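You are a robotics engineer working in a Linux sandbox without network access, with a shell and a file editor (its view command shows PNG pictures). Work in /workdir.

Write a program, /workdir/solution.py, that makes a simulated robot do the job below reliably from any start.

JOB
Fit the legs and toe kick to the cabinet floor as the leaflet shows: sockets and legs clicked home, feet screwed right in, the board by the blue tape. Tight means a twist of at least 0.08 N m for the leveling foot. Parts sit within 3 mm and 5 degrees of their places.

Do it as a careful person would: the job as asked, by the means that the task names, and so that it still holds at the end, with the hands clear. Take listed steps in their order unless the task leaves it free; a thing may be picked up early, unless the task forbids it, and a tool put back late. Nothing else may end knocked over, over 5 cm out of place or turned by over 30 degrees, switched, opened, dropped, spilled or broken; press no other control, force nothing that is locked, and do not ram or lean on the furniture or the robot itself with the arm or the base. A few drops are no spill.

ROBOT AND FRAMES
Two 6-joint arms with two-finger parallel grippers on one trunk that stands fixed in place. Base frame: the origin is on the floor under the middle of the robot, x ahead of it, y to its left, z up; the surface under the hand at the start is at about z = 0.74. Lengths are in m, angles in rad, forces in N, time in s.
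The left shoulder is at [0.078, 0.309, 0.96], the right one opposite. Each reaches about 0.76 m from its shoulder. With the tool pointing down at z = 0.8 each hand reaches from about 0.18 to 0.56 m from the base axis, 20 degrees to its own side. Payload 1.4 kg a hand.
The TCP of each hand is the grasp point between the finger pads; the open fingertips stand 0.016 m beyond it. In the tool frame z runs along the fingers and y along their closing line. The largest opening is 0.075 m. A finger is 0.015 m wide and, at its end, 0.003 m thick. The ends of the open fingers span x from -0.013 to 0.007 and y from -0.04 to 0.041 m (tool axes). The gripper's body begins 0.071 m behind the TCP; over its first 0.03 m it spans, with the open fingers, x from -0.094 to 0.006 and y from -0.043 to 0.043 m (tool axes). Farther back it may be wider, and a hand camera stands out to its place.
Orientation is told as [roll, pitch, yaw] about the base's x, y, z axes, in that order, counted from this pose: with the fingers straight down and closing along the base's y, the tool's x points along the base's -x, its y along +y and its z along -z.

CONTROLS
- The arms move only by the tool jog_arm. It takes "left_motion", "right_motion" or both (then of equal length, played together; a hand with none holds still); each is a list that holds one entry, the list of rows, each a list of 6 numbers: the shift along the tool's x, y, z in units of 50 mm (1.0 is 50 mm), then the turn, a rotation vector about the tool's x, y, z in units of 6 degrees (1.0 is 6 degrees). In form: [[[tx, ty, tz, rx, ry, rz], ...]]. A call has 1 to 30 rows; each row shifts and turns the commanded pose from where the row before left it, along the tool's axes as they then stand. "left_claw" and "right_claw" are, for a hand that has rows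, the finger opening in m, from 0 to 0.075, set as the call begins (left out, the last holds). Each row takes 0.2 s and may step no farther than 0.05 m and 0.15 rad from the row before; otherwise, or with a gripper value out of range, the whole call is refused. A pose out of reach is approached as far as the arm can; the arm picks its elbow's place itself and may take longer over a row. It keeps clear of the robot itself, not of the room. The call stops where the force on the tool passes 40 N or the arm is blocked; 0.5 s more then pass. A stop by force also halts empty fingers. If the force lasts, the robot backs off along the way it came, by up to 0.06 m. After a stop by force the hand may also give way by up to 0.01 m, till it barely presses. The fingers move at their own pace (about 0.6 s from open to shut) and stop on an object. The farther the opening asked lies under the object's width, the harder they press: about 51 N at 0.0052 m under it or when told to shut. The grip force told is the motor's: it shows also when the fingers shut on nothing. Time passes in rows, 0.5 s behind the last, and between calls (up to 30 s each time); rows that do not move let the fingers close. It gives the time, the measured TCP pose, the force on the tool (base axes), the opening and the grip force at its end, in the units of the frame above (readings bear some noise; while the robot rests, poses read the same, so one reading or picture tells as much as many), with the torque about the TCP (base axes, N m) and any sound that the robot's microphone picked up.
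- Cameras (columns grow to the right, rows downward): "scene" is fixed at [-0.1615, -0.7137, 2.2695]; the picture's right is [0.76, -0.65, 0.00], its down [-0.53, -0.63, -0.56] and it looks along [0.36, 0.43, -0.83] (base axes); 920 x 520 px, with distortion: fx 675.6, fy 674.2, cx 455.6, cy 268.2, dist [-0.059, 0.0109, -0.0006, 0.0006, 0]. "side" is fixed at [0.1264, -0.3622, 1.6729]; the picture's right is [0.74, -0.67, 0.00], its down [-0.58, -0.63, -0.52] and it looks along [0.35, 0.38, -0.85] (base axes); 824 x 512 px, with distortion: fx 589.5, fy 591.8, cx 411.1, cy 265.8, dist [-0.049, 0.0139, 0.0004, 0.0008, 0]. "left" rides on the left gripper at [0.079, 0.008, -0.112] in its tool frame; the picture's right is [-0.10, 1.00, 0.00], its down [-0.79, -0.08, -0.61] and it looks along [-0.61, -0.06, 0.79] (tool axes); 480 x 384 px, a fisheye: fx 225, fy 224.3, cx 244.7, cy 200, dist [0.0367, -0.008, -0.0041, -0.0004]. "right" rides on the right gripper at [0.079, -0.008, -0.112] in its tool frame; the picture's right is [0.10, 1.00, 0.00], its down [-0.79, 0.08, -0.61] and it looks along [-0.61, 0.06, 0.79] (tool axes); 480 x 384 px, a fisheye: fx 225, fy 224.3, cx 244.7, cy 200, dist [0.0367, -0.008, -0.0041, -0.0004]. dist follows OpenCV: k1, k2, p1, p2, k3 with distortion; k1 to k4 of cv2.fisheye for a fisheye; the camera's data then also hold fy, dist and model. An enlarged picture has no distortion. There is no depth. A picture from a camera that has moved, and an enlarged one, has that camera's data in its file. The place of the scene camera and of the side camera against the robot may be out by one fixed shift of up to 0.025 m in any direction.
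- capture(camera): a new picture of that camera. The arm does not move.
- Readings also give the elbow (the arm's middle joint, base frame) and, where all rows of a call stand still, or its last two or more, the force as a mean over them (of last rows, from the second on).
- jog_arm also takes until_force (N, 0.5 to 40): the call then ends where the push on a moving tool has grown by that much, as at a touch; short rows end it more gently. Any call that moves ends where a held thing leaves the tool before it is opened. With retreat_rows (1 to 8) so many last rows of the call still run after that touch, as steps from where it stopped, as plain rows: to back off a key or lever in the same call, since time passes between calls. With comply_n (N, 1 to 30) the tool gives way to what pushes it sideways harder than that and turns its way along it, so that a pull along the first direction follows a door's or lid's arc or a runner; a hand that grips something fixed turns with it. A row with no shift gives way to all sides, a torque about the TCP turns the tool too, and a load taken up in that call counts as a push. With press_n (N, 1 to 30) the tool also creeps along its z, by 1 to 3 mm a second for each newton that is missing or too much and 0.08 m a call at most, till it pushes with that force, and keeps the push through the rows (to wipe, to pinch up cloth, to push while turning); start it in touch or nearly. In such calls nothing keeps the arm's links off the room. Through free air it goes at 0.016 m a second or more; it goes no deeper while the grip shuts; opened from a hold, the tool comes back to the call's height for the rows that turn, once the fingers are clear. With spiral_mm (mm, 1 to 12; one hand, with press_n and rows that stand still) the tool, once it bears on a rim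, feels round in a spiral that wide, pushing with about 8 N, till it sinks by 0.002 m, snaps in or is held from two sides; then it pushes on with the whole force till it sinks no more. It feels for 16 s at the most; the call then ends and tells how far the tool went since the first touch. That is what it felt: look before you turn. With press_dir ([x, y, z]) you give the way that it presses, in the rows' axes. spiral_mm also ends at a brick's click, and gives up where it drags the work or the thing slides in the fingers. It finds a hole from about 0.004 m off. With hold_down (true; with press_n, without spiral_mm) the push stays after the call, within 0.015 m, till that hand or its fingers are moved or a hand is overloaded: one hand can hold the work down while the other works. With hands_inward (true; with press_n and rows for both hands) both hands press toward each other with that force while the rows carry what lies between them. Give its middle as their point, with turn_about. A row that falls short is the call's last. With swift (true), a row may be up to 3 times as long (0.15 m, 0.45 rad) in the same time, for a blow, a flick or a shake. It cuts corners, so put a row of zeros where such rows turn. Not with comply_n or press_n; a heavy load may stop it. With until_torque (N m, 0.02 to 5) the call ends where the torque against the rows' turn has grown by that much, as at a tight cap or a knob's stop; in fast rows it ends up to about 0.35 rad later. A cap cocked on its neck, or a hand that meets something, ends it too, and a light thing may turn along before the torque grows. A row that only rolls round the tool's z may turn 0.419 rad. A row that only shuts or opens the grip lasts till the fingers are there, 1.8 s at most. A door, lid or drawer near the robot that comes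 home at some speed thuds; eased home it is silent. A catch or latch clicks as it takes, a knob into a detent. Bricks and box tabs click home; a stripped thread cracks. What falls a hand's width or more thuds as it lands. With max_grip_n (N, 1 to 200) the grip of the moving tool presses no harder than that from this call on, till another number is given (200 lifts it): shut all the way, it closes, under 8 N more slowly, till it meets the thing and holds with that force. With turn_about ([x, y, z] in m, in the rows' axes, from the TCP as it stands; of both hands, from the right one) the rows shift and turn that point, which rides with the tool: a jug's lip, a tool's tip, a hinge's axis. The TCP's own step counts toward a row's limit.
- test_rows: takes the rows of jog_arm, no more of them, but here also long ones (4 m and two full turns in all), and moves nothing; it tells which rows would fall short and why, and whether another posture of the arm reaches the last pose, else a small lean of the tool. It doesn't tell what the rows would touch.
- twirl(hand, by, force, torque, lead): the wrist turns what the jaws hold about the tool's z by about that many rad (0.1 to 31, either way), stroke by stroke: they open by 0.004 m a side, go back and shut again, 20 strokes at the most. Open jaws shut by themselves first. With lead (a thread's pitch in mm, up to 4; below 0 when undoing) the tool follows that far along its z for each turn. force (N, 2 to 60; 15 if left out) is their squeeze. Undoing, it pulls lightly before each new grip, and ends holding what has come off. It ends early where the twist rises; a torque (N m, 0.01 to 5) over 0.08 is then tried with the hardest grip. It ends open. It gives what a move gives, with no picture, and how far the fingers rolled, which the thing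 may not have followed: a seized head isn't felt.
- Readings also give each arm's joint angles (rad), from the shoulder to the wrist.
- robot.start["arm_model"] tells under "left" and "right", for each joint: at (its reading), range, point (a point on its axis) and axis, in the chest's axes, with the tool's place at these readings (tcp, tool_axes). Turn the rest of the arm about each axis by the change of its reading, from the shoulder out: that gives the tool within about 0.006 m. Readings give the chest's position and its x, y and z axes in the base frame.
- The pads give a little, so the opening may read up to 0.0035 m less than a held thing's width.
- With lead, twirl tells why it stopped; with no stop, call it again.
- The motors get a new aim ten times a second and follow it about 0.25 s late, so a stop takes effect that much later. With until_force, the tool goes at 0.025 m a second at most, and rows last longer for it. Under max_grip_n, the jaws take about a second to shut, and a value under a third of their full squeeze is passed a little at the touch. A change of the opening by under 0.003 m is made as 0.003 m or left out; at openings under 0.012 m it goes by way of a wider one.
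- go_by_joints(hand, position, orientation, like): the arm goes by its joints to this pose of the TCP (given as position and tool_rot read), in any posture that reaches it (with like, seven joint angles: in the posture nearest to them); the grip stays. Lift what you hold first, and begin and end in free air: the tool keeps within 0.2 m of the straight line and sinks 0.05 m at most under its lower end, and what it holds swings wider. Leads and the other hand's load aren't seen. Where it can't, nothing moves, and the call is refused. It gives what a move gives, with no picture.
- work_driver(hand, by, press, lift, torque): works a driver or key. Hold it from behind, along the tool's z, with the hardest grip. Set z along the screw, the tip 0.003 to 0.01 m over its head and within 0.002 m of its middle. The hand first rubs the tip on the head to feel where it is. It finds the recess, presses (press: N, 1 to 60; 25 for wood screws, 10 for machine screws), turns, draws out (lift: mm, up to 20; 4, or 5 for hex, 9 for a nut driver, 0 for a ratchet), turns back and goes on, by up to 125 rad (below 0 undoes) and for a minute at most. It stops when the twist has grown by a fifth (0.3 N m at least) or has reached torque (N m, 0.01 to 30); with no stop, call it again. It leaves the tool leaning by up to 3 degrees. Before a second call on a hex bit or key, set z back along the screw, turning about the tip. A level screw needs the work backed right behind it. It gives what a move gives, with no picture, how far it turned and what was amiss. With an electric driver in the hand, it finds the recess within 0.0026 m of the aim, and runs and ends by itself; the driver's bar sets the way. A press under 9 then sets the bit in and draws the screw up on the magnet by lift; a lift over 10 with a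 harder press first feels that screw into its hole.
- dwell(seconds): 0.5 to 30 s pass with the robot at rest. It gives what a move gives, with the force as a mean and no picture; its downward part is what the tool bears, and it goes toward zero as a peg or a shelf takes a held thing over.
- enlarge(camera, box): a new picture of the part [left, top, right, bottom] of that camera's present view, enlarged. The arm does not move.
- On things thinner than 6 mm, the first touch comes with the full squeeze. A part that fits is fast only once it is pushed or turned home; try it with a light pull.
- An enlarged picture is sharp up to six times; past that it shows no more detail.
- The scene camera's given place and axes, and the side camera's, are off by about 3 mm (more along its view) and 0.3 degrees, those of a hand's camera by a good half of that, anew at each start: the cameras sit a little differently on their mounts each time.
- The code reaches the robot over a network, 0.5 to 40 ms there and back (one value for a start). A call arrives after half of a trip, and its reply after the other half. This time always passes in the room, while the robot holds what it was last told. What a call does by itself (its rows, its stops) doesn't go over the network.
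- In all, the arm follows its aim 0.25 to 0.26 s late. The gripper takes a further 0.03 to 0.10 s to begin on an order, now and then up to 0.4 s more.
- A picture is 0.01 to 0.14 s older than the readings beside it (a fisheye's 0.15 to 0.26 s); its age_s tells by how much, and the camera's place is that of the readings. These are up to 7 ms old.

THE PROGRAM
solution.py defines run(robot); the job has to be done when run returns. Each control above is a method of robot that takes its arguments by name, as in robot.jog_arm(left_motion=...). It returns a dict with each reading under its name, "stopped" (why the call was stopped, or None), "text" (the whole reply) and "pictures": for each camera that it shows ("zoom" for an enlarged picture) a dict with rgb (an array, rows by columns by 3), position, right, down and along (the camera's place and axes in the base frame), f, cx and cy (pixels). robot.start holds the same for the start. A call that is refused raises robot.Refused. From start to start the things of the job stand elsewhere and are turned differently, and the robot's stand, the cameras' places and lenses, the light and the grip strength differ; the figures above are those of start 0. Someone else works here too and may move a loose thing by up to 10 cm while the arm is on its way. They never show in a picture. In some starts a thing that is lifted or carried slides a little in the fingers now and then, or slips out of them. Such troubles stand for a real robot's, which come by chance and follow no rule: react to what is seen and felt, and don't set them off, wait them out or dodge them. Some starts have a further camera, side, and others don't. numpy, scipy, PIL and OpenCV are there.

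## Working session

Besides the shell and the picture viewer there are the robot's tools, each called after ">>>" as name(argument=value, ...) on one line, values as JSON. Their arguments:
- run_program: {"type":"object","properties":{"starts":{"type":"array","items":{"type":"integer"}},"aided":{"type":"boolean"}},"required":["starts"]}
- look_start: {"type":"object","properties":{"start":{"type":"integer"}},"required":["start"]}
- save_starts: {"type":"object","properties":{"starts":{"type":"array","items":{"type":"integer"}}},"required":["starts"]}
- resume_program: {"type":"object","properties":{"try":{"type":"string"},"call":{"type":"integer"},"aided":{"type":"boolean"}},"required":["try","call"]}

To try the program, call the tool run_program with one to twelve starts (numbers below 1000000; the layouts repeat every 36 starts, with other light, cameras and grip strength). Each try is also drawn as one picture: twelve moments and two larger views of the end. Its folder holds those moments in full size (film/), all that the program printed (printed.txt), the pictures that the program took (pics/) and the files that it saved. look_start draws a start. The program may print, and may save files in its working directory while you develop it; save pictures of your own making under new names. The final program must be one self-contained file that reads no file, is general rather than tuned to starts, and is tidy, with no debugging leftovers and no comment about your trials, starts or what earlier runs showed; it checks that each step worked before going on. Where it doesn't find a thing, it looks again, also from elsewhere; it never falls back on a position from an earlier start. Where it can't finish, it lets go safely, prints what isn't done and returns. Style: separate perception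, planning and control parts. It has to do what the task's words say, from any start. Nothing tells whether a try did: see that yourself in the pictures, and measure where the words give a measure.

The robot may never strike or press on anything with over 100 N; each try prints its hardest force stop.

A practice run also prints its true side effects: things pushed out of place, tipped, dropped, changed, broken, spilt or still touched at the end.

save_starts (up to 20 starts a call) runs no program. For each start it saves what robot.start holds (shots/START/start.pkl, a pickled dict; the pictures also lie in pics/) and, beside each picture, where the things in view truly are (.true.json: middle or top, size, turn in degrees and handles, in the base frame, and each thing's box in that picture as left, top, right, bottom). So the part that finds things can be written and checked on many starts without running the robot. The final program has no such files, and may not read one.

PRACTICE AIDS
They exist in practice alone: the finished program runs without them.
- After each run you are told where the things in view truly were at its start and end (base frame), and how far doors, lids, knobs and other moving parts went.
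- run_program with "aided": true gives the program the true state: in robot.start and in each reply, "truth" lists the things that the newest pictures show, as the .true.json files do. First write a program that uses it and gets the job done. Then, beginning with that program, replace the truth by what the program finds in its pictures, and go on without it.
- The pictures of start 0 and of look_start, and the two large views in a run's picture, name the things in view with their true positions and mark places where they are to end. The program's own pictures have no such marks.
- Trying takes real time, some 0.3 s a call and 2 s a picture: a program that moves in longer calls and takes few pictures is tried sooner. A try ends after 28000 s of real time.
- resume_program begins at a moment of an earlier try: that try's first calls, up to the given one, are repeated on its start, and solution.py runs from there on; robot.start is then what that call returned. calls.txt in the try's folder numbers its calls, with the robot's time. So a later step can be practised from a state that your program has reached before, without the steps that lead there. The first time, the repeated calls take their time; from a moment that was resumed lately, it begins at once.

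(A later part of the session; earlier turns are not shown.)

```bash
cd /workdir; cat src/e_job.py
```

```text
# How far off a board in the hand may be, in millimetres and degrees: as it is, and when it may have slid in the fingers.
HELD_BOARD, SHIFTED_BOARD = ((2.5, 1.8, 2.5), (1.5, 1.2, 0.8)), ((10, 1.8, 8), (1.5, 4, 0.8))


class Scout:
    """Moves the arms through free air and keeps the world model true with their cameras."""

    # Spots to look at, in the panel's frame, and the kinds of part that are laid out there.
    PART_SPOTS = [((x, y), shapes) for x, shapes in ((-0.33, (SOCKET, LEG)), (0.35, (FOOT, CLIP))) for y in (-0.04, 0.18)]
    # Looks that show an arm's errors: place along the panel, distance, and bearing, slant and roll in degrees.
    TRIAL_LOOKS = [(0.05, 0.42, 0, 30, 0), (0.1, 0.33, 35, 25, -35), (0.1, 0.33, -35, 25, 35), (0.12, 0.3, 0, 55, 0),
                   (0.1, 0.3, 20, 10, 70), (0.1, 0.3, -20, 10, -70), (0.14, 0.26, 0, 15, 0), (0.24, 0.3, 0, 35, 0)]

    def __init__(self, world, arms, planner):
        self.world, self.arms, self.planner = world, arms, planner

    def park(self, arm):
        if np.abs(arm.joints - PARKED).max() > 0.1:
            arm.travel(*self.planner.route(arm, PARKED, arm.width))

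    def go(self, arm, joints, claw=None, alone=True, exact=True):
        """Bring an arm to these joint angles, or near them; the other one first gets out of the way."""
        if self.world.panel:
            self.world.move_panel(level(self.world.panel.pose, PANEL_Z))
        for other in self.arms:
            if alone and other is not arm and not other.load:
                self.park(other)
        if claw == 0 and min(self.planner.clearance(arm, arm.joints[None], width)[0] for width in (arm.width, claw)) > 15 * MM:
            arm.play([], claw, rest=4)  # so that the way can be planned for shut fingers
        if not arm.travel(*self.planner.route(arm, joints, max(arm.width, claw or 0)), claw) and exact:
            raise Setback(f"the {arm.side} arm fell short of its goal")

    def look_at(self, point, distance, arms=None, alone=True, **wishes):
        """Bring the best placed free hand's camera to bear on a point; returns the arm and its view, or None twice."""
        choices = [(*self.planner.viewpoint(arm, point, distance, alone=alone, **wishes), arm) for arm in arms or self.arms if not arm.load]
        _, joints, arm = min(choices, key=lambda choice: choice[0])
        if joints is None:
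            return None, None
        self.go(arm, joints, WIDEST, alone, exact=False)
        return arm, arm.view()

    def post_watcher(self, arm, point, distance, slant, hiders=(), across=False):
        """Have the other hand's camera look along the panel, or across it, at a point where this arm works; returns that other arm."""
        watcher = next(other for other in self.arms if other is not arm)
        outward, (along, sight) = point - watcher.linkage.base, self.world.panel.pose[:3, :2].T
        sight = sight if across else along * np.sign(along @ (arm.linkage.base - watcher.linkage.base))
        hiders = [*hiders, *arm.body()] + [thing for thing in self.world.things() if thing.shape in (BOARD, LEAFLET, FOOT)]
        bearing = np.clip(wrap(np.arctan2(sight[1], sight[0]) - np.arctan2(outward[1], outward[0])), -60 * DEG, 60 * DEG)
        if not self.look_at(point, distance, [watcher], False, bearing=bearing, slant=slant, hiders=hiders)[1]:
            raise Setback(f"the {watcher.side} hand finds no place from which to watch")
        return watcher

    def on_panel(self, x, y, z=0.0):
        return apply(self.world.panel.pose, np.array([x, y, z]))

    # ---------------------------------------------------------------- the panel

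    def find_panel(self):
        """Look over the table until the panel shows; returns the view and the sighting."""
        for slant, spot, arm in itertools.product((25, 40), [(0.42, 0.15), (0.42, -0.05), (0.42, 0.35)], self.arms):
            view = None if arm.load else self.look_at(np.r_[spot, PANEL_Z], 0.5, [arm], slant=slant * DEG)[1]
            if view:
                sightings = [locate({view: []}, PANEL, guess, camera_doubt(view, place_of(guess), 15, 3) + doubt(8, 1.5))
                             for guess in guess_panel(view)]
                best = max(sightings, key=lambda sighting: sighting.match * sighting.in_view)
                if best.good(0.6 if self.world.fitted else 0.7, 0.45):
                    return view, best
        raise Setback("the cabinet floor is not to be seen")

    def learn_arms(self):
        """Find the panel, and learn from looks at it where each hand truly is."""
        looks = [self.find_panel()]
        panel = self.world.panel = Thing(PANEL, calibrate(looks[0][1].pose, looks))
        self.guard_leaflet(panel.pose @ shift(0, 0.16, 0))
        for arm in sorted(self.arms, key=lambda arm: arm.linkage is not looks[0][0].linkage):
            side = np.sign(apply(inverse(panel.pose), arm.linkage.base)[0])
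            for along, distance, *angles in self.TRIAL_LOOKS:
                wishes = dict(zip(("bearing", "slant", "roll"), np.array(angles) * DEG))
                view = self.look_at(self.on_panel(side * along, 0), distance, [arm], **wishes)[1]
                if view:
                    known = sum(seen.linkage is arm.linkage for seen, _ in looks)
                    unsure = camera_doubt(view, place_of(panel.pose), *((18, 4), (12, 2.5), (7, 1.5))[min(known, 2)])
                    sighting = locate({view: []}, PANEL, panel.pose, unsure)
                    if sighting.good(0.7, 0.3):
                        looks.append((view, sighting))
                        panel.pose = calibrate(panel.pose, looks)
            if sum(view.linkage is arm.linkage for view, _ in looks) < 3:
                raise Setback(f"the {arm.side} hand has too poor a view of the cabinet floor")

    def check_panel(self):
        """Look whether the panel has been moved, with the hands kept high."""
        with self.world.hands_over(0.12):
            arm, view = self.look_at(place_of(self.world.panel.pose), 0.42)
            if not view or not self.match_panel(arm, view):
                self.world.move_panel(self.find_panel()[1].pose)

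    def in_the_way(self, arm, without=()):
        """The things that may hide something from an arm's camera."""
        for other in self.arms:
            if other.load:
                other.load.thing.pose = other.pose @ other.load.seat
        things = self.world.things() + [other.load.thing for other in self.arms if other.load]
        things += [part for other in self.arms if other is not arm for part in other.body()]
        return [thing for thing in things if thing not in without and thing.shape not in (PANEL, RACK, LEAFLET)]

    def match_panel(self, arm, view):
        """Set the panel, with all that is fitted to it, where this view shows it; returns the sighting, or None."""
        guess, others = self.world.panel.pose, self.in_the_way(arm)
        for slide in (3, 14):
            unsure = camera_doubt(view, place_of(guess), 4, 0.8) + doubt((slide, slide, 0.1), (0.1, 0.1, slide / 4))
            sighting = locate({view: others}, PANEL, guess, unsure)
            if sighting.good(0.62, 0.08):
                self.world.move_panel(sighting.pose)
                return sighting
        return None

    def sight_panel(self, arm, view):
        sighting = self.match_panel(arm, view)
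        if not sighting:
            raise Setback("the cabinet floor is not where it was")
        return sighting

    # ---------------------------------------------------------------- the board and the leaflet

    def guard_leaflet(self, board_pose):
        """Keep the hands out of all the room behind the board in which the leaflet may stand."""
        self.world.fixtures = [thing for thing in self.world.fixtures if thing.shape is not LEAFLET] + [
            Thing(LEAFLET, level(board_pose, TABLE_Z) @ shift(x, 0.045, 0) @ LEAFLET_LEAN) for x in (-0.1, 0.1)]

    def find_board(self, touched=False):
        """Look for the board behind the panel. One that has been touched may be in its clips or on the panel too, or stand askew."""
        known = [(inverse(self.world.panel.pose) @ thing.pose)[:2, 3] for thing in self.world.at_hand(BOARD)]
        self.world.loose = [thing for thing in self.world.loose if thing.shape is not BOARD]
        free, spots = doubt((25, 18, 1), (0.7, 0.3, 5)), [*known, *itertools.product((0, -0.08, 0.08), (0.2, 0.16, 0.25, 0.3))]
        guesses = [(shift(x, y, TABLE_Z - PANEL_Z), free) for x, y in spots if y > 0.135]
        if touched:
            in_clips = inverse(self.world.panel.pose) @ self.world.home(BOARD, None) @ turn("x", -5 * DEG)
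            guesses[1:1] = [(in_clips, pivot_doubt(BOARD.middle, (12, 1, 1), (4, 0.3, 0.3))), (np.eye(4), free)]
            guesses += [(shift(0, y, -10 * MM), doubt((25, 18, 6), (8, 2, 5))) for y in (0.15, 0.19)]
        for distance, slant in ((0.42, 35), (0.5, 50), (0.35, 20)):
            arm, view = self.look_at(self.on_panel(0, 0.17), distance, slant=slant * DEG)
            if view and self.match_panel(arm, view):
                look, best = self.panel_look(arm, view), None
                for guess, unsure in guesses:
                    sighting = locate_board(look, guess, unsure)
                    best = sighting if sighting.good(best.match + 0.02 if best else 0.62, 0.25) else best
                    if best and best.match > 0.85:
                        break
                if best:
                    board = Thing(BOARD, self.world.panel.pose @ best.pose)
                    self.world.loose.append(board)
                    if touched:
                        self.watch_board(arm)
                        closer = locate_board(self.board_looks(arm), best.pose, best.covariance + doubt((3, 4, 1), (3, 0.3, 1)))
                        best = closer if closer.good(0.6, 0.05) else best
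                    self.world.move_panel(level(self.world.panel.pose, PANEL_Z))
                    board.pose = self.world.panel.pose @ best.pose
                    return board
        raise Setback("the board is not to be seen")

    def find_leaflet(self, board):
        frame = level(board.pose, TABLE_Z)
        self.guard_leaflet(frame)
        view = self.look_at(apply(frame, np.array([0, 0.14, 0.15])), 0.55, slant=65 * DEG)[1]
        if view:
            unsure = doubt((18, 15, 2), (1.5, 0.4, 4), frame)
            guesses = frame @ shift(np.arange(-0.16, 0.17, 0.04), 0.06, 0) @ LEAFLET_LEAN
            best = max((locate({view: [board]}, LEAFLET, guess, unsure) for guess in guesses),
                       key=lambda sighting: sighting.match * sighting.in_view ** 0.3)
            if best.good(0.55, 0.25):
                self.world.fixtures = [thing for thing in self.world.fixtures if thing.shape is not LEAFLET] + [Thing(LEAFLET, best.pose)]

    # ---------------------------------------------------------------- the small parts

    def survey(self):
        """Find everything that is laid out on the table."""
        self.world.loose, self.world.panel_origin = [], place_of(self.world.panel.pose)
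        self.find_leaflet(self.find_board())
        for spot, shapes in self.PART_SPOTS:
            self.look_over(self.on_panel(*spot), shapes)
        strips = find_strips(self.world.panel, self.world.at_hand(SOCKET), self.world.at_hand(FOOT))
        self.world.fixtures += [Thing(RACK, strip) for strip in strips]
        self.find_missing()
        self.world.ground = TABLE_Z

    def missing(self):
        held = [arm.load.thing.shape for arm in self.arms if arm.load]
        return [shape for shape in (SOCKET, LEG, FOOT, CLIP) if self.world.missing(shape) > held.count(shape)]

    def find_missing(self, rounds=2):
        """Look for parts that are not accounted for: where one was last seen, then everywhere, and again from other sides."""
        near, self.world.last_seen = self.world.last_seen, None
        spots = [self.on_panel(x, y) for (x, y), _ in self.PART_SPOTS] + [self.on_panel(x, y) for x in (-0.12, 0.12) for y in (-0.04, 0.18)]
        if near is not None:
            spots = [np.r_[near[:2], PANEL_Z]] + sorted(spots, key=lambda spot: np.linalg.norm(spot - near))
        with self.world.hands_over(0.08):
            for attempt, spot in itertools.product(range(rounds), spots):
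                if self.missing():
                    bearing, slant = self.planner.random.uniform((-50, -10), (50, 45)) if attempt else (0, 22)
                    self.look_over(spot, self.missing(), attempt > 0, bearing=bearing * DEG, slant=slant * DEG)

    def look_into(self, shape, hole):
        """See whether a part that was lost over its place stands in it."""
        home, near = self.world.home(shape, hole), self.world.last_seen
        if not self.world.missing(shape) or near is not None and np.linalg.norm((near - place_of(home))[:2]) > 60 * MM:
            return
        arm, view = self.look_at(apply(home, shape.middle), 0.3, slant=45 * DEG)
        if view:
            self.sight_panel(arm, view)
            guess, others = self.world.home(shape, hole) @ shift(0, 0, 6 * MM), self.in_the_way(arm)
            zoom = arm.view(apply(guess, shape.middle), shape.radius + 30 * MM)
            sighting = locate({zoom: others}, shape, guess, doubt((1.5, 1.5, 5), (3, 3, 12)))
            if sighting.good(0.7, 0.25) and has_colour(zoom, shape, sighting.pose, others):
                self.world.loose.append(Thing(shape, sighting.pose))

    def look_over(self, spot, shapes, thorough=False, **wishes):
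        """Enlarge each blot of the right colour round a spot, and note the parts that are found; if thorough, unlikely ones too."""
        arm, view = self.look_at(spot, 0.36, **wishes)
        for group in ((SOCKET, LEG), (FOOT,), (CLIP,)) if view else ():
            tried = []
            while len(tried) < 12 and set(group) & set(shapes) & set(self.missing()):
                others = self.in_the_way(arm)
                known = others + [thing for thing in self.world.fixtures if thing.shape is LEAFLET and CLIP not in group]
                seeds = [seed for seed in blobs(view, group[0], spot, 0.25, known)
                         if self.on_table(seed) and all(np.linalg.norm(seed - old) > 18 * MM for old in tried)]
                if not seeds:
                    break
                tried.append(seeds[0])
                support = self.world.support(seeds[0])
                seed = view.on_plane(view.project(seeds[0]), support + 22 * MM)
                zoom = arm.view(seed, 0.085)
                thing = identify(zoom, group, seed, support, others)
                if thorough and not thing:
                    thing = identify_askew(zoom, set(group) & set(self.missing()), seed, support, others)
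                new = thing and all(np.linalg.norm(thing.middle - other.middle) > 25 * MM for other in others)
                if new and thing.shape in self.missing() and (thorough or not self.world.misleading(thing.middle)):
                    self.world.loose.append(thing)
                    if not thing.ends_known:
                        tell_ends(zoom, thing, others)

    def on_table(self, point):
        x, y, _ = apply(inverse(self.world.panel.pose), point)
        return -0.56 < x < 0.62 and -0.26 < y < 0.44

    def sight(self, arm, thing, again=False):
        """Measure a loose thing anew, with less doubt if that is done again. If it is gone, strike it off."""
        shape, others, millimetres = thing.shape, self.in_the_way(arm, [thing]), 2.0 if again else 4.0
        view = arm.view(thing.middle, shape.radius + 25 * MM)
        unsure = camera_doubt(view, thing.middle, millimetres, 0.6) + doubt((millimetres, millimetres, 0.5), (0.6, 0.6, millimetres))
        sighting = locate({view: others}, shape, thing.pose, unsure)
        if sighting.match < 0.7 and (not again or sighting.match < 0.5):
            clues, least = (view, [shape], thing.middle, self.world.support(thing.middle), others), sighting.match + 0.15
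            if other := identify(*clues, least) or identify_askew(*clues, max(least, 0.7)):
                thing.pose, thing.ends_known = other.pose, other.ends_known
                raise Setback(f"a {shape.name} lies otherwise than it seemed")
        strayed = np.linalg.norm(apply(sighting.pose, shape.middle) - thing.middle) > 12 * MM
        if not sighting.good(0.65 if strayed else 0.5, 0.1) or strayed and not has_colour(view, shape, sighting.pose, others):
            self.world.lose(thing)
            self.world.let_downs.append(thing.middle)
            raise Setback(f"a {shape.name} is not where it was")
        thing.pose = sighting.pose
        if not thing.ends_known:
            tell_ends(view, thing, others)

    def learn_ends(self, leg):
        """Look along a leg until it shows which of its ends is open."""
        axis = leg.pose[:3, 2]
        for aside, slant in itertools.product((0, 25, -25), (50, 35, 65)):
            if not leg.ends_known:
                arm = min(self.arms, key=lambda arm: np.linalg.norm(leg.middle - arm.linkage.base))
                bearing = wrap(2 * (np.arctan2(axis[1], axis[0]) - np.arctan2(*(leg.middle - arm.linkage.base)[1::-1]))) / 2
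                if self.look_at(leg.middle, 0.26, [arm], bearing=bearing + aside * DEG, slant=slant * DEG)[1]:
                    self.sight(arm, leg)

    # ---------------------------------------------------------------- the work in hand

    def sight_load(self, arm, margin, view=None):
        """Measure how the held part sits between the fingers; returns whether the view shows it.

        It keeps its seat unless another one fits the picture better by the margin.
        """
        load, shape = arm.load, arm.load.thing.shape
        others, guess = self.in_the_way(arm, [load.thing]), arm.pose @ load.seat
        view = view or arm.view(load.thing.middle, shape.radius + 15 * MM)

        def unsure(slide):
            spin = doubt(0.1, (0.1, 0.1, 4 * slide), guess)
            return doubt((2.5 * slide, min(1.5, 3 * slide), 2.5 * slide), (slide, 4 * slide, slide), arm.pose) + spin

        best = refine({view: others}, shape, guess, guess, unsure(0.12 if margin else 0.6))
        if margin:
            best.pose = guess
        for slide, lead in ((1, margin + 0.04), (3.5, max(margin, 0.25))):
            if best.match + best.detail + lead < 1.95:
                other = locate({view: others}, shape, guess, unsure(slide))
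                leap = np.linalg.norm(apply(other.pose, shape.middle) - apply(guess, shape.middle))
                if other.match + other.detail > max(best.match + best.detail + lead, 1.25) and (leap < 13 * MM or not margin):
                    best = other
        if best.good(0.55, 0.08):
            load.seat, load.thing.pose = inverse(arm.pose) @ best.pose, best.pose
        return best.good(0.55, 0.08)

    def sight_fitted(self, arm, view, thing, lean=1.0, rise=0.3, spin=0.1):
        """Measure a fitted part, which may lean about its hole, stand high or be turned by so many degrees and millimetres."""
        unsure = pivot_doubt((thing.middle - place_of(self.world.panel.pose)) * UP, (1, 1, rise), (lean, lean, spin)) + doubt(0.5, 0.05)
        sighting = locate({view: self.in_the_way(arm, [thing])}, thing.shape, thing.pose, unsure)
        if sighting.good(0.5, 0.05):
            thing.pose = sighting.pose
        return sighting

    def gauge(self, arm, hole, lean):
        """Measure the held part and what is to take it, which may lean by so many degrees; returns the part's home."""
        shape = arm.load.thing.shape
        panel = self.sight_panel(arm, arm.view())
        home = self.world.home(shape, hole)
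        top, bottom = apply(arm.load.thing.pose, 2 * shape.middle[2] * UP), apply(home, (DEPTH[shape] - 20 * MM) * UP)
        zoom = arm.view((top + bottom) / 2, np.linalg.norm(top - bottom) / 2 + 35 * MM)
        self.sight_load(arm, 0.4, zoom)
        if shape is SOCKET:
            closer = refine({zoom: self.in_the_way(arm)}, PANEL, panel.pose, panel.pose, panel.covariance)
            if closer.good(0.6, 0):
                self.world.move_panel(closer.pose)
            return self.world.home(shape, hole)
        receiver = self.world.fitted[RECEIVER[shape], hole]
        receiver.pose = self.world.home(receiver.shape, hole)
        sighting = self.sight_fitted(arm, zoom, receiver, lean)
        if sighting.in_view > 0.35 and sighting.match < 0.35:
            raise Setback(f"the {receiver.shape.name} that is to take the {shape.name} is not where it should be")
        home = home @ turn("z", CLIP_LEAD)
        return spun_like(receiver.pose @ shift(0, 0, HOME_HEIGHT[shape] - HOME_HEIGHT[receiver.shape]), home)

    def height_of_fitted(self, arm, shape, hole, rise=3.0):
        """Measure a part in its place; returns how far it stands over its home, or None if it is not seen there."""
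        thing = self.world.fitted[shape, hole]
        self.sight_panel(arm, arm.view())
        before = thing.pose
        if not self.sight_fitted(arm, arm.view(thing.middle, shape.radius + 25 * MM), thing, 1.2, rise, 3.0).good(0.5, 0.05):
            return None
        if shape.round:
            thing.pose = spun_like(thing.pose, before)
        return apply(inverse(self.world.home(shape, hole)), thing.middle)[2] - shape.middle[2]

    def check_clicked(self):
        """After a pop, look which of the parts that were clicked in has come out."""
        for arm in self.arms:
            arm.pops = 0
        for hole in HOLES:
            shape = next((shape for shape in (LEG, SOCKET) if (shape, hole) in self.world.fitted), None)
            if shape is None or (FOOT, hole) in self.world.fitted:
                continue
            if arm := self.look_at(self.world.fitted[shape, hole].middle, 0.3, slant=45 * DEG)[0]:
                height = self.height_of_fitted(arm, shape, hole)
                if height is None or height > 2.5 * MM:
                    self.world.unfit(shape, hole)

    def clip_turn(self, watcher, hole):
        """The clockwise angle that takes a fitted clip to its home; None if its channel is hidden."""
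        self.sight_panel(watcher, watcher.view())
        clip, home = self.world.fitted[CLIP, hole], self.world.home(CLIP, hole)
        zoom = watcher.view(apply(home, CLIP.middle), 75 * MM)
        pose = find_channel(zoom, home, self.in_the_way(watcher, [clip]))
        if pose is None:
            return None
        clip.pose = pose
        return yaw_of(inverse(home) @ pose)

    # ---------------------------------------------------------------- the board at its place

    def watch_board(self, arm, face=False):
        """Have the other hand's camera watch the board from its end, or else look at its face."""
        self.post_watcher(arm, self.on_panel(0, 0.11, 0.04 + 0.07 * face), 0.5, 55 * DEG, across=face)

    def panel_look(self, arm, view):
        """Move a view into the panel's frame; returns it with the things that may hide the board in it."""
        frame = inverse(self.world.panel.pose)
        view.pose = frame @ view.pose
        return {view: [Thing(thing.shape, frame @ thing.pose) for thing in self.in_the_way(arm) if thing.shape is not BOARD]}

    def board_looks(self, arm, all_round=False):
        """Views of the board in the panel's frame: the other hand's, from where it is or from all round, and this hand's own."""
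        watcher, looks = next(other for other in self.arms if other is not arm), {}
        for face in (True, False) if all_round else (False,):
            with suppress(Setback):
                if all_round:
                    self.watch_board(arm, face)
                panel, view = self.world.panel.pose, watcher.view(self.on_panel(0, 0.06, 0.03), 0.27)
                self.sight_panel(watcher, view)
                looks |= self.panel_look(watcher, view)
                self.world.move_panel(panel)
        if not looks:
            raise Setback(f"the {watcher.side} hand has no view of the board")
        view = arm.view()
        self.match_panel(arm, view)
        return looks | self.panel_look(arm, view)

    def gauge_held_board(self, arm, anew=False):
        """Measure the held board, which lies flat between the pads but may have slid on them; returns its home."""
        load, looks = arm.load, self.board_looks(arm, anew)
        tool, seat = inverse(self.world.panel.pose) @ arm.pose, load.seat
        seat = moved(seat, np.r_[0, 0, 0, turn_between(seat[:3, 1], np.array([0, np.sign(seat[1, 1]), 0]))], np.zeros(3))
        guess, best = tool @ shift(0, -seat[1, 3], 0) @ seat, None
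        for sizes in (SHIFTED_BOARD,) if anew else (HELD_BOARD, SHIFTED_BOARD):
            sighting = locate_board(looks, guess, pivot_doubt(apply(guess, BOARD.middle) - place_of(tool), *sizes, guess))
            best = sighting if sighting.good(best.match + 0.1 if best else 0.48, 0.05) else best
            if best and best.match > 0.72:
                break
        if not best:
            raise Setback("the board in the hand can't be made out")
        load.seat, load.thing.pose = inverse(tool) @ best.pose, self.world.panel.pose @ best.pose
        return self.world.home(BOARD, None)

    def gauge_left_board(self, arm, board, all_round=False):
        """Measure the board that has been let go in its channels; returns the twist by which it is off its home, or None."""
        looks, middle = self.board_looks(arm, all_round), shift(*BOARD.middle)
        home = inverse(self.world.panel.pose) @ self.world.home(BOARD, None)
        unsure = pivot_doubt(BOARD.middle, (6 if all_round else 2.5, 0.8, 0.7), (3, 0.2, 0.2))
        best = max((locate_board(looks, home @ shift(0, 0.5 * MM, 0) @ turn("x", -lean * DEG), unsure) for lean in (2, 9)),
                   key=lambda sighting: sighting.match)
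        if not best.good(0.52, 0.05):
            return None
        board.pose = self.world.panel.pose @ best.pose
        return twist_between(home @ middle, best.pose @ middle)

    def inspect_board(self, board):
        """Bring both cameras to bear on the board in its channels, and measure it; from a second place if need be."""
        for distance, slant in ((0.3, 30), (0.4, 45)):
            arm = self.look_at(self.on_panel(0, 0.09, 0.04), distance, slant=slant * DEG)[0]
            if arm and (miss := self.gauge_left_board(arm, board, all_round=True)) is not None:
                return miss
        return None
```

```bash
cd /workdir; cat src/f_fit.py
```

```text
DIP = 7 * MM  # fine moves end with this much of a descent
FULL_TURN = 2 * np.pi * THREAD_LENGTH / THREAD_PITCH  # takes a foot to the end of its thread
FREE_RUN, SURELY_TIGHT = FULL_TURN - 45 * DEG, FULL_TURN + 90 * DEG
TIGHT = 0.08  # N m
BOARD_WEIGHT = 3.0
# A fingertip's stroke on the back of a clip's ring: millimetres outward and down, then newtons outward and down.
RING_STROKE = [(6, 1.5, 3.5, 0), (6, 8, 3.5, 3), (6, 8, 3.5, 0), (5, 8, 1, 0), (1, 8, 0, 0), (-12, 7, 0, 0)]
RUNNING_PUSH, TIGHTENING_PUSH = 5.0, 13.0  # these raise the friction of the socket, against which a foot is turned


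class Fitter:
    """The hands' skills. Each checks its result and raises Setback if that is amiss."""

    def __init__(self, world, planner, scout):
        self.world, self.planner, self.scout = world, planner, scout

    # ---------------------------------------------------------------- taking and leaving

    def over(self, arm, tool, thing):
        """The tool's pose, raised until the fingertips clear the top of the thing."""
        top = apply(thing.pose, thing.shape.corners)[:, 2].max()
        return self.planner.above(arm, tool, max(HOVER, top + 28 * MM - tool[2, 3]))

    def rise_from(self, arm, thing):
        """Lift the open fingers clear of a thing."""
        top = apply(thing.pose, thing.shape.corners)[:, 2].max()
        arm.steer(self.planner.way_up(arm, max(HOVER, top + 28 * MM - arm.pose[2, 3])), step=7 * MM)

    def close_in(self, arm, thing, grasp, opening, measure, alone=True):
        """Bring the open fingers round a thing, measuring it anew on the way. They stay over whatever their tips touch."""
        planned, raised = thing.middle, 0.0
        self.scout.go(arm, arm.linkage.read_joints(self.over(arm, thing.pose @ grasp, thing)), opening, alone)
        for count in range(7):
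            measure(count > 0)
            goal = shift(0, 0, raised) @ thing.pose @ grasp
            if np.linalg.norm(thing.middle - planned) > 25 * MM or arm.linkage.slack(arm.linkage.read_joints(goal)) < -0.05:
                raise Setback(f"the {thing.shape.name} is not where the hand can take it")
            if np.linalg.norm(place_of(goal) - place_of(arm.pose)) < (1.5 + 0.3 * count) * MM:
                break
            stopped = arm.steer(goal, 6 * MM, DIP, until_force=10)
            short = arm.pose[2, 3] - goal[2, 3]
            if stopped or short > 2.5 * MM and arm.read_pose[2, 3] - arm.aim[2, 3] > 4.5 * MM:
                raised += max(short, 0) + 1 * MM
                if raised > 7.5 * MM:
                    raise Setback(f"something is in the fingers' way to the {thing.shape.name}")
        arm.tare()

    def seize(self, move):
        """Close the fingers on a loose thing; returns the opening with which they came."""
        arm, thing = move.arm, move.thing
        opening = self.planner.roomy_costs(arm, (thing.pose @ move.grasp)[None], move.width, HOVER, [thing])[1][0]
        self.close_in(arm, thing, move.grasp, opening, lambda again: self.scout.sight(arm, thing, again))
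        arm.grip()
        self.world.loose.remove(thing)
        arm.load = Load(thing, inverse(arm.pose) @ thing.pose, move.width)
        arm.load.seat[1, 3] -= apply(arm.load.seat, thing.shape.middle)[1]
        return opening

    def take(self, move):
        arm, thing, opening = move.arm, move.thing, self.seize(move)
        if not arm.holds(move.width) or arm.steer(self.planner.above(arm, arm.pose, HOVER), 8 * MM, until_force=14):
            self.world.lose(thing)
            self.let_go(arm, opening)
            raise Setback(f"the {thing.shape.name} did not come up with the hand")
        self.check_hold(arm)
        if not self.scout.sight_load(arm, 0.0):
            raise Setback(f"the {thing.shape.name} in the hand can't be made out")
        aside = np.clip(apply(arm.load.seat, thing.shape.middle)[1], -2 * MM, 2 * MM)
        arm.linkage.errors[12] -= aside / 2
        arm.load.seat[1, 3] -= aside / 2

    @staticmethod
    def check_hold(arm):
        if not arm.holds(arm.load.width):
            raise Setback(f"the {arm.load.thing.shape.name} slipped out of the hand")

    def let_go(self, arm, opening):
        """Open the fingers and lift them clear of what they held."""
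        thing = arm.load.thing
        arm.relax()
        thing.pose, arm.load = arm.pose @ arm.load.seat, None
        arm.play([], claw=opening, rest=4)
        self.rise_from(arm, thing)

    def carry(self, arm, goal, rise, pressed=False):
        """Bring the load over its goal; returns the goal as spun for the arm, and the opening to let go with."""
        goal, opening = self.planner.spin_for(arm, goal, rise, pressed)
        self.scout.go(arm, arm.linkage.read_joints(shift(0, 0, rise) @ goal @ inverse(arm.load.seat)))
        self.check_hold(arm)
        return goal, opening

    def set_down(self, arm, goal):
        """Stand or lay the load on the panel."""
        thing = arm.load.thing
        goal, opening = self.carry(arm, goal, 22 * MM)
        seen_level = inverse(self.world.panel.pose)
        goal = self.scout.sight_panel(arm, arm.view()).pose @ seen_level @ goal
        if thing.shape is not BOARD:
            self.scout.sight_load(arm, 0.2)
        goal = spun_like(goal, thing.pose) if thing.shape.round else goal
        for height in (9 * MM, 5 * MM):
            arm.steer(shift(0, 0, height) @ goal @ inverse(arm.load.seat), 6 * MM, DIP)
        arm.tare()
        arm.steer(shift(0, 0, -2.5 * MM) @ goal @ inverse(arm.load.seat), step=1.5 * MM, until_force=3.5)
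        self.let_go(arm, opening)
        self.world.loose.append(thing)
        if thing.shape is not BOARD:
            self.scout.sight(arm, thing)

    def back_off(self, arm):
        """Lift a hand out from among the parts."""
        arm.relax()
        if self.planner.clearance(arm, arm.joints[None], arm.width, load=arm.load)[0] < 15 * MM:
            if not arm.load and 5 * MM < arm.width < 60 * MM:
                arm.play([], claw=arm.width + 12 * MM, rest=4)
            arm.steer(self.planner.way_up(arm, 45 * MM), step=6 * MM, until_force=20)

    def put_aside(self, arm):
        """Set the load down wherever the hand can."""
        self.set_down(arm, self.planner.resting_place(arm))

    def lower_and_let_go(self, arm):
        """As a last resort, lower the load straight down until it rests on something, and leave it there."""
        arm.tare()
        bottom = apply(arm.pose @ arm.load.seat, arm.load.thing.shape.corners)[:, 2].min()
        arm.steer(shift(0, 0, TABLE_Z - bottom) @ arm.pose, step=2 * MM, until_force=4)
        self.let_go(arm, opening_for(arm.load.width))

    def rake(self, thing, arm, tool, draw):
        """Hook a part that is too far to grasp and draw it nearer, without the push from above that would tip it."""
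        self.close_in(arm, thing, inverse(thing.pose) @ tool, 0.0, lambda again: self.scout.sight(arm, thing, again))
        start = shift(0, 0, 1 * MM) @ arm.pose
        for share in (0.08, 0.2, 0.5, 1):
            if arm.steer(shift(*share * draw) @ start, step=4 * MM, until_force=12):
                break
        thing.pose = shift(*place_of(arm.pose) - place_of(start)) @ thing.pose
        self.world.lose(thing)
        self.unhook(arm, draw)

    def unhook(self, arm, draw):
        arm.relax()
        arm.steer(self.planner.above(arm, shift(*-6 * MM * unit(draw)) @ arm.pose, 40 * MM), step=6 * MM)

    def pull_panel(self, arm, tool, draw):
        """Hook the panel's far edge with the shut fingertips, and draw the panel a little nearer."""
        panel = self.world.panel
        hook = inverse(panel.pose) @ tool
        self.scout.go(arm, arm.linkage.read_joints(self.planner.above(arm, tool, 25 * MM)), 0.0)
        for height in (14 * MM, 9 * MM):
            self.scout.sight_panel(arm, arm.view())
            arm.steer(self.planner.above(arm, panel.pose @ hook, height), step=6 * MM, until_force=8)
        arm.tare()
        arm.steer(panel.pose @ hook, step=1.5 * MM, until_force=3)
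        shares = np.linspace(0, 1, 12)[:, None]
        poses, push = shift(*(shares * (draw + 7 * MM * unit(draw))).T) @ arm.pose, 6 * unit(draw) - 2.5 * UP
        arm.bear(poses, np.minimum(4 * shares, 1) * push, FINGERTIP, [arm.lag] * len(poses), until_force=22)
        self.unhook(arm, draw)
        self.world.move_panel(shift(*draw) @ panel.pose)
        self.scout.check_panel()

    # ---------------------------------------------------------------- putting parts in

    def line_up(self, arm, gauge):
        """Steer the load to just over the mouth of its place, as the gauge shows it; returns its home."""
        load, shape = arm.load, arm.load.thing.shape
        for count in range(10):
            self.check_hold(arm)
            home = gauge()
            home = spun_like(home, load.thing.pose) if shape.round else home
            misses = apply(inverse(home) @ load.thing.pose, TIPS.get(shape, np.zeros((1, 3))))
            misses[:, :2] -= TIPS.get(shape, np.zeros((1, 3)))[:, :2]
            gap, aside = misses[:, 2].min() - DEPTH[shape], np.linalg.norm(misses[:, :2], axis=1).max()
            askew = np.linalg.norm(rotation_vector(load.thing.pose @ inverse(home)))
            near = (0.45 + 0.2 * count + 0.8 * (shape is BOARD)) * MM
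            if count and gap < 8 * MM and aside < near and askew < (1.2 + 0.2 * count) * DEG:
                break
            if askew > 5 * DEG and np.isinf(self.planner.pose_costs(arm, (home @ inverse(load.seat))[None], load.width, 0, reserve=0)[0]):
                raise Setback(f"the {shape.name} has shifted in the hand")
            wanted = home @ shift(0, 0, DEPTH[shape] + (4.5 if count else 6.5) * MM)
            if askew < 0.7 * DEG and shape is not BOARD:
                wanted[:3, :3] = load.thing.pose[:3, :3]
            arm.steer(wanted @ inverse(load.seat), 4 * MM, DIP, until_force=9)
        return home

    def slide_in(self, arm, gauge, rest=0.0):
        """Slide the load into the mouth of its place and on toward its rest height.

        Returns the plunge and its depth at which the load is to rest, or None twice if the load does not enter.
        """
        load, shape = arm.load, arm.load.thing.shape
        for _ in range(2):
            home = self.line_up(arm, gauge)
            height = apply(inverse(home) @ load.thing.pose, TIPS.get(shape, np.zeros((1, 3))))[:, 2].mean()
            plunge, mouth = Plunge(arm, place_of(load.seat) * (shape is not BOARD), -home[:3, 2]), height - DEPTH[shape]
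            plunge.go(mouth + 8 * MM)
            if plunge.depth < mouth + 5 * MM:
                plunge.wiggle(5, 2.5 * MM)
                plunge.go(mouth + 9 * MM)
            self.check_hold(arm)
            if plunge.depth > mouth + 5 * MM:
                plunge.go(height - rest + 1 * MM, until_force=7)
                return plunge, height - rest
            plunge.go(mouth - 9 * MM)
        return None, None

    @staticmethod
    def press_home(plunge, force, done):
        """Press until done; in between, let the hand give way to whatever wedges the load."""
        for attempt in range(3):
            if not done():
                if attempt:
                    plunge.arm.relax()
                    plunge.start = shift(*-plunge.depth * plunge.down) @ plunge.arm.pose
                    plunge.wiggle(min(force, 12), 1.5 * MM)
                plunge.press(force + 3 * attempt, done)

    def present(self, arm, hole):
        """Bring the load over its place and see how it now sits in the hand; returns the opening to let go with.

        A leg is measured on the way, over the bare panel, for its end is lost against a dark socket.
        """
        shape = arm.load.thing.shape
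        home, rise = self.world.home(shape, hole), DEPTH[shape] + 18 * MM
        if shape is LEG:
            inward = 70 * MM * unit((place_of(self.world.panel.pose) - place_of(home)) * [1, 1, 0])
            goal = self.planner.spin_for(arm, home, rise, True)[0]
            joints = arm.linkage.read_joints(shift(*inward + rise * UP) @ goal @ inverse(arm.load.seat))
            if arm.linkage.slack(joints) > SLACK / 2:
                self.scout.go(arm, joints)
                self.check_hold(arm)
                self.scout.sight_load(arm, 0.18)
        opening = self.carry(arm, home, rise, shape in CLICKING)[1]
        if shape is not LEG:
            self.scout.sight_load(arm, 0.22)
        return opening

    def insert(self, arm, hole, lean):
        """Slide the load into its place and press it home; what takes it may lean by so many degrees."""
        shape, clicks = arm.load.thing.shape, arm.clicks
        rest = THREAD_LENGTH if shape is FOOT else 0.0
        for _ in range(2):
            opening = self.present(arm, hole)
            plunge, bottom = self.slide_in(arm, lambda: self.scout.gauge(arm, hole, lean), rest)
            if plunge:
                break
        else:
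            raise Setback(f"the {shape.name} would not go into its place")
        if shape in CLICKING:
            self.press_home(plunge, 32, lambda: arm.clicks > clicks or plunge.depth > bottom + 12 * MM)
        else:
            plunge.press(5)
            self.press_home(plunge, 7, lambda: plunge.depth > bottom - (4 if shape is FOOT else 2) * MM)
        unheard = shape in CLICKING and arm.clicks <= clicks
        self.leave(arm, hole, opening, rest, -np.inf if unheard else 3.5 * MM, arm.clicks > clicks)

    def press_again(self, move, hole):
        """Grip a part that stands in its place without having clicked, and press it home."""
        arm, opening = move.arm, self.seize(move)
        self.check_hold(arm)
        clicks = arm.clicks
        self.press_home(Plunge(arm, place_of(arm.load.seat)), 32, lambda: arm.clicks > clicks)
        self.leave(arm, hole, opening, 0.0, (3.5 if arm.clicks > clicks else 1.5) * MM, arm.clicks > clicks)

    def leave(self, arm, hole, opening, rest, tolerance, clicked):
        """Let go of a part in its place, and see that it stands within the tolerance of its rest height."""
        thing, shape, home = arm.load.thing, arm.load.thing.shape, clicked
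        self.let_go(arm, opening)
        thing.pose = self.world.home(shape, hole) @ shift(0, 0, rest)
        self.world.fitted[shape, hole] = thing
        try:
            height = self.scout.height_of_fitted(arm, shape, hole, rise=2.5 if clicked else 5)
            home = clicked if height is None else height < rest + tolerance
        finally:
            if not home:
                self.world.unfit(shape, hole)
        if not home:
            raise Setback(f"the {shape.name} did not go right home")

    # ---------------------------------------------------------------- the board

    def follow_panel(self, arm, board):
        """From above the board shows poorly, so a hand finds its way to it by the panel."""
        local = inverse(self.world.panel.pose) @ board.pose
        self.scout.match_panel(arm, arm.view())
        board.pose = self.world.panel.pose @ local

    def draw_board(self, board, squeeze):
        """Lift the board out of its stand by both ends, and stand it on the table nearer to the panel."""
        (pincher, pinch), (presser, touch) = self.planner.end_holds(board)
        back = -np.sign(pinch[0, 3])  # along the board, toward the end that is pressed on
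        self.close_in(presser, board, shift(back * 9 * MM) @ touch, 0.0, lambda again: self.follow_panel(presser, board))
        self.close_in(pincher, board, pinch, BOARD_OPENING, lambda again: self.follow_panel(pincher, board), alone=False)
        pincher.grip(30)
        back, draw = back * board.pose[:3, 0], self.planner.board_shift(board)
        presser.steer(shift(*-9 * MM * back) @ presser.pose, step=3 * MM)
        clamp, rise, half = Clamp({presser: -back, pincher: back}), 28 * MM * UP, BOARD_WEIGHT / 2
        try:
            for offset, lift in ((np.zeros(3), 0), (rise / 2, half), (rise, half), (rise + draw, half)):
                clamp.go(offset, squeeze, lift)
                if pincher.width < 9 * MM or clamp.closure > 35 * MM:
                    raise Setback("the fingers slid off the board's ends")
            board.pose = shift(*draw) @ board.pose
        finally:
            clamp.go(np.r_[clamp.offset[:2], -2 * MM], squeeze, -0.5)
            clamp.go(clamp.offset, 0, max_grip_n=5)
            pincher.play([], claw=BOARD_OPENING, rest=4)
            presser.steer(shift(*12 * MM * back) @ presser.pose, step=4 * MM)
            for arm in (presser, pincher):
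                self.rise_from(arm, board)

    def take_board(self, move, pinch):
        """Pinch the board lightly, so that it swings into line with the fingers, and only then grip it hard and lift it.

        Returns False if its stand keeps it from swinging, or wedges it.
        """
        arm, board = move.arm, move.thing
        self.close_in(arm, board, pinch, BOARD_OPENING, lambda again: self.follow_panel(arm, board))
        arm.grip(25)
        if arm.width < move.width + 1.5 * MM:
            arm.relax()
            arm.grip()
            arm.relax()
        height = arm.pose[2, 3]
        if arm.width < move.width + 0.4 * MM:
            arm.steer(self.planner.way_up(arm, 36 * MM), step=3 * MM, until_force=22)
        if arm.pose[2, 3] < height + 22 * MM:
            arm.relax()
            arm.play([], claw=BOARD_OPENING, rest=4)
            self.rise_from(arm, board)
            return False
        self.world.loose.remove(board)
        arm.load = Load(board, inverse(move.grasp), move.width)
        self.check_hold(arm)
        if abs(move.grasp[0, 3]) > 20 * MM:  # off its middle, the board may have tipped in the fingers
            self.scout.gauge_held_board(arm, anew=True)
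        return True

    def insert_board(self, arm):
        """Slide the board down into both channels; it arrives with its foot swung away from the legs."""
        arrival = self.planner.board_lean(arm) @ shift(0, 9 * MM, 0) @ turn("x", 7 * DEG)
        self.carry(arm, self.world.home(BOARD, None) @ arrival, DEPTH[BOARD] + 25 * MM)
        self.scout.gauge_held_board(arm, anew=True)
        lean, nudge = self.planner.board_lean(arm), Nudge(arm)
        plunge, bottom = self.slide_in(arm, lambda: self.scout.gauge_held_board(arm) @ lean)
        if not plunge:
            raise Setback("the board would not go into the clips")
        plunge.press(8)
        if plunge.depth < bottom - 4 * MM:
            self.press_home(plunge, 14, lambda: plunge.depth > bottom - 4 * MM)
        arm.relax()
        self.leave_board(nudge)

    def stand_board(self, nudge, along):
        """Stand the board on the floors of its channels, against their inner walls and so far along from their middle."""
        arm = nudge.arm
        arm.steer(shift(0, 0, 3 * MM) @ arm.pose, step=2 * MM)
        home = self.scout.gauge_held_board(arm)
        _, aside, height = apply(inverse(home) @ arm.load.thing.pose, TIPS[BOARD]).T
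        if np.abs(aside).max() > 6 * MM or height.max() > 10 * MM:
            raise Setback("the board is not in its channels")
        inward, home = -home[:3, 1], home @ shift(along, 0, 0) @ turn("x", -1 * DEG)
        nudge.to(home @ shift(0, 0, 2.5 * MM))
        for height in (2.0, 0.0):
            nudge.to(home @ shift(0, -1.2 * MM, height * MM), 1.0 * inward)

    def square_clips(self, touches):
        """Stroke the clips' rings down onto their flanges while pushing them out against their sockets, and ease off.

        A clip has play on its socket, and lies tipped over under the board until its ring has been drawn out so.
        """
        for (arm, hole), touch in touches.items():
            over = self.world.home(CLIP, hole) @ shift(0, -13 * MM, 13 * MM) @ touch
            self.scout.go(arm, arm.linkage.read_joints(over), 0.0, alone=len(touches) == 1)
            for back in (8 * MM, 5 * MM):
                self.scout.sight_panel(arm, arm.view())
                arm.steer(self.world.home(CLIP, hole) @ shift(0, -back, 0) @ touch, 5 * MM, DIP)
        outward = self.world.panel.pose[:3, 1]
        clamp = Clamp({arm: outward for arm, _ in touches})
        for ahead, depth, push, weight in RING_STROKE:
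            clamp.go((ahead * outward - depth * UP) * MM, push, -weight)
        for arm, _ in touches:
            arm.steer(self.planner.above(arm, arm.pose, 20 * MM), step=6 * MM)

    def regrip_board(self, arm, load):
        arm.steer(self.world.home(BOARD, None) @ inverse(load.seat), step=2 * MM)
        arm.grip(18)
        arm.grip()
        self.world.loose.remove(load.thing)
        arm.load = load
        self.check_hold(arm)

    def leave_board(self, nudge):
        """Stand the board in the middle of its channels and let go of it; grip it again for as long as it is off the middle."""
        arm, load, along = nudge.arm, nudge.arm.load, 0.0
        for count in range(5):
            if count:
                self.regrip_board(arm, load)
            self.stand_board(nudge, along)
            arm.play([], claw=LEAVING_OPENING, rest=10)
            arm.load = None
            self.world.loose.append(load.thing)
            miss = self.scout.gauge_left_board(arm, load.thing)
            if miss is None or abs(miss[0]) < (1.2 + 0.2 * count) * MM:
                break
            along = np.clip(along - 0.6 * miss[0], -3 * MM, 3 * MM)
        self.rise_from(arm, load.thing)
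        if not self.right_board(load.thing):
            raise Setback("the board stands off its place")

    def right_board(self, board):
        """Square the clips under the board for as long as it leans in them; returns whether it then stands in its place."""
        for count in range(4):
            for touches in self.planner.ring_touches() if count else ():
                self.square_clips(touches)
            miss = self.scout.inspect_board(board)
            if miss is None:
                raise Setback("the board can't be made out in its clips")
            if abs(miss[1]) < (2.3 + 0.2 * count) * MM and abs(miss[3]) < 3.5 * DEG:
                break
        else:
            raise Setback("the board leans in its clips")
        if np.linalg.norm(miss[:3]) < 2.8 * MM:
            self.world.loose.remove(board)
            self.world.fitted[BOARD, None] = board
        return (BOARD, None) in self.world.fitted

    # ---------------------------------------------------------------- screwing

    def foot_height(self, arm, hole):
        height = self.scout.height_of_fitted(arm, FOOT, hole)
        if height is None:
            raise Setback("the foot to be screwed in can't be made out")
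        return height

    def stroke(self, crank, hole, steps, push):
        def counted():
            for step in steps:
                self.world.turned[hole] += step
                yield step

        crank.stroke(counted(), push)

    def watch_crank(self, crank, hole):
        """Check that the open hand is still round the foot's home, and that the foot sinks as it should; in doubt, from two sides."""
        height = self.foot_height(crank.arm, hole)
        if np.linalg.norm(crank.miss(self.world.home(FOOT, hole))[:2]) > 6.5 * MM:
            raise Setback("the hand has strayed from the foot")
        if abs(height - crank.height) > 3.2 * MM:
            first, self.world.fitted[FOOT, hole].pose = crank.angle, self.world.home(FOOT, hole) @ shift(0, 0, crank.height)
            crank.swing(crank.sweep * (first < crank.sweep / 2))
            height = self.foot_height(crank.arm, hole)
            crank.swing(first)
        if abs(height - crank.height) > 3.2 * MM:
            self.world.turned[hole] = np.clip(FULL_TURN * (1 - (height - 1 * MM) / THREAD_LENGTH), 0, FREE_RUN)
            self.world.tight.discard(hole)
            raise Setback("the foot does not follow its thread")

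    def screw(self, hole):
        """Screw a foot in until it is tight."""
        foot, turned = self.world.fitted[FOOT, hole], self.world.turned
        height = THREAD_LENGTH * max(1 - turned[hole] / FULL_TURN, 0)
        foot.pose = self.world.home(FOOT, hole) @ shift(0, 0, THREAD_LENGTH / 2)
        arm, grasp, sweep = self.planner.stroke(foot)
        foot.pose = self.world.home(FOOT, hole) @ shift(0, 0, height)
        self.close_in(arm, foot, grasp, opening_for(FOOT_WIDTH), lambda again: self.foot_height(arm, hole))
        crank = Crank(arm, self.world.home(FOOT, hole), grasp, sweep, height)
        crank.rehearse(lambda: self.scout.sight_panel(arm, arm.view()) and self.world.home(FOOT, hole))
        while turned[hole] < FREE_RUN - 1 * DEG:
            self.stroke(crank, hole, [min(sweep, FREE_RUN - turned[hole])], RUNNING_PUSH)
            self.watch_crank(crank, hole)
        (self.tighten_with_clip if hole in CLIP_HOLES else self.tighten)(crank, hole)
        self.watch_crank(crank, hole)
        self.world.screwed.add(hole)
        self.rise_from(arm, foot)

    def tighten(self, crank, hole):
        """Turn a foot on past the end of its thread, where its leg turns along, and press harder until the twist is enough."""
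        push = TIGHTENING_PUSH
        while hole not in self.world.tight:
            if push > 2 * TIGHTENING_PUSH:
                raise Setback("the foot does not come tight")
            self.stroke(crank, hole, np.array([0.8, 0.1, 0.1]) * crank.sweep, push)
            if self.world.turned[hole] > SURELY_TIGHT:
                push += 4
                if crank.added_twist > TIGHT:
                    self.world.tight.add(hole)

    def tighten_with_clip(self, crank, hole):
        """Turn a foot on in small steps until it is tight, while the other hand's camera watches the clip on its leg.

        A clip that is taken past its home is taken on round, for turning back would loosen the foot.
        """
        channel, span, world = apply(self.world.home(CLIP, hole), CLIP_CHANNEL.middle), 24 * DEG, self.world
        seen = []  # the clip's turn, and the foot's

        def next_step():
            """How far to turn on; None if the clip is hidden where it matters."""
            yaw = self.scout.clip_turn(watcher, hole)
            if yaw is None:
                far = hole in world.tight and seen and seen[-1][0] % (2 * np.pi) + seen[-1][1] - world.turned[hole] > 2 * span
                return span if far else None
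            seen.append((yaw, world.turned[hole]))
            yaws = np.array(seen)[:, 0]
            followed = wrap(np.median(yaws[:5]) - yaws[-2:])
            if followed.min() > 2.5 * DEG or crank.added_twist > TIGHT * (1.2 if followed[-1] > 1 * DEG else 1.8):
                world.tight.add(hole)
            if hole not in world.tight:
                return (0.2 if followed[-1] > 2.5 * DEG else 1.5 if followed[-1] > 1 * DEG else 3.2) * DEG
            left = yaw % (2 * np.pi)
            return 0.0 if abs(yaw) < 4.5 * DEG else max(left - 14 * DEG, 0.7 * left)

        def steps():
            room = span
            while room > 1 * DEG and (step := next_step()):
                yield min(room, step)
                room -= step

        for count, (share, slant) in enumerate([(0, 50), (0.5, 35), (1, 60), (0.25, 25), (0.75, 45)]):
            first, turned = share * (crank.sweep - span), world.turned[hole]
            crank.swing(first + span)
            swept = crank.arm.body()
            crank.swing(first)
            watcher = self.scout.post_watcher(crank.arm, channel, 0.38, slant * DEG, swept)
            for _ in range(25):
                step = next_step()
                if step == 0:
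                    return
                if step is None:
                    break
                self.stroke(crank, hole, steps(), TIGHTENING_PUSH)
            if count and world.turned[hole] == turned:  # hidden from two places, the channel stands behind its leg
                self.stroke(crank, hole, [span], TIGHTENING_PUSH)
        raise Setback("the clip does not come round to its place")
```

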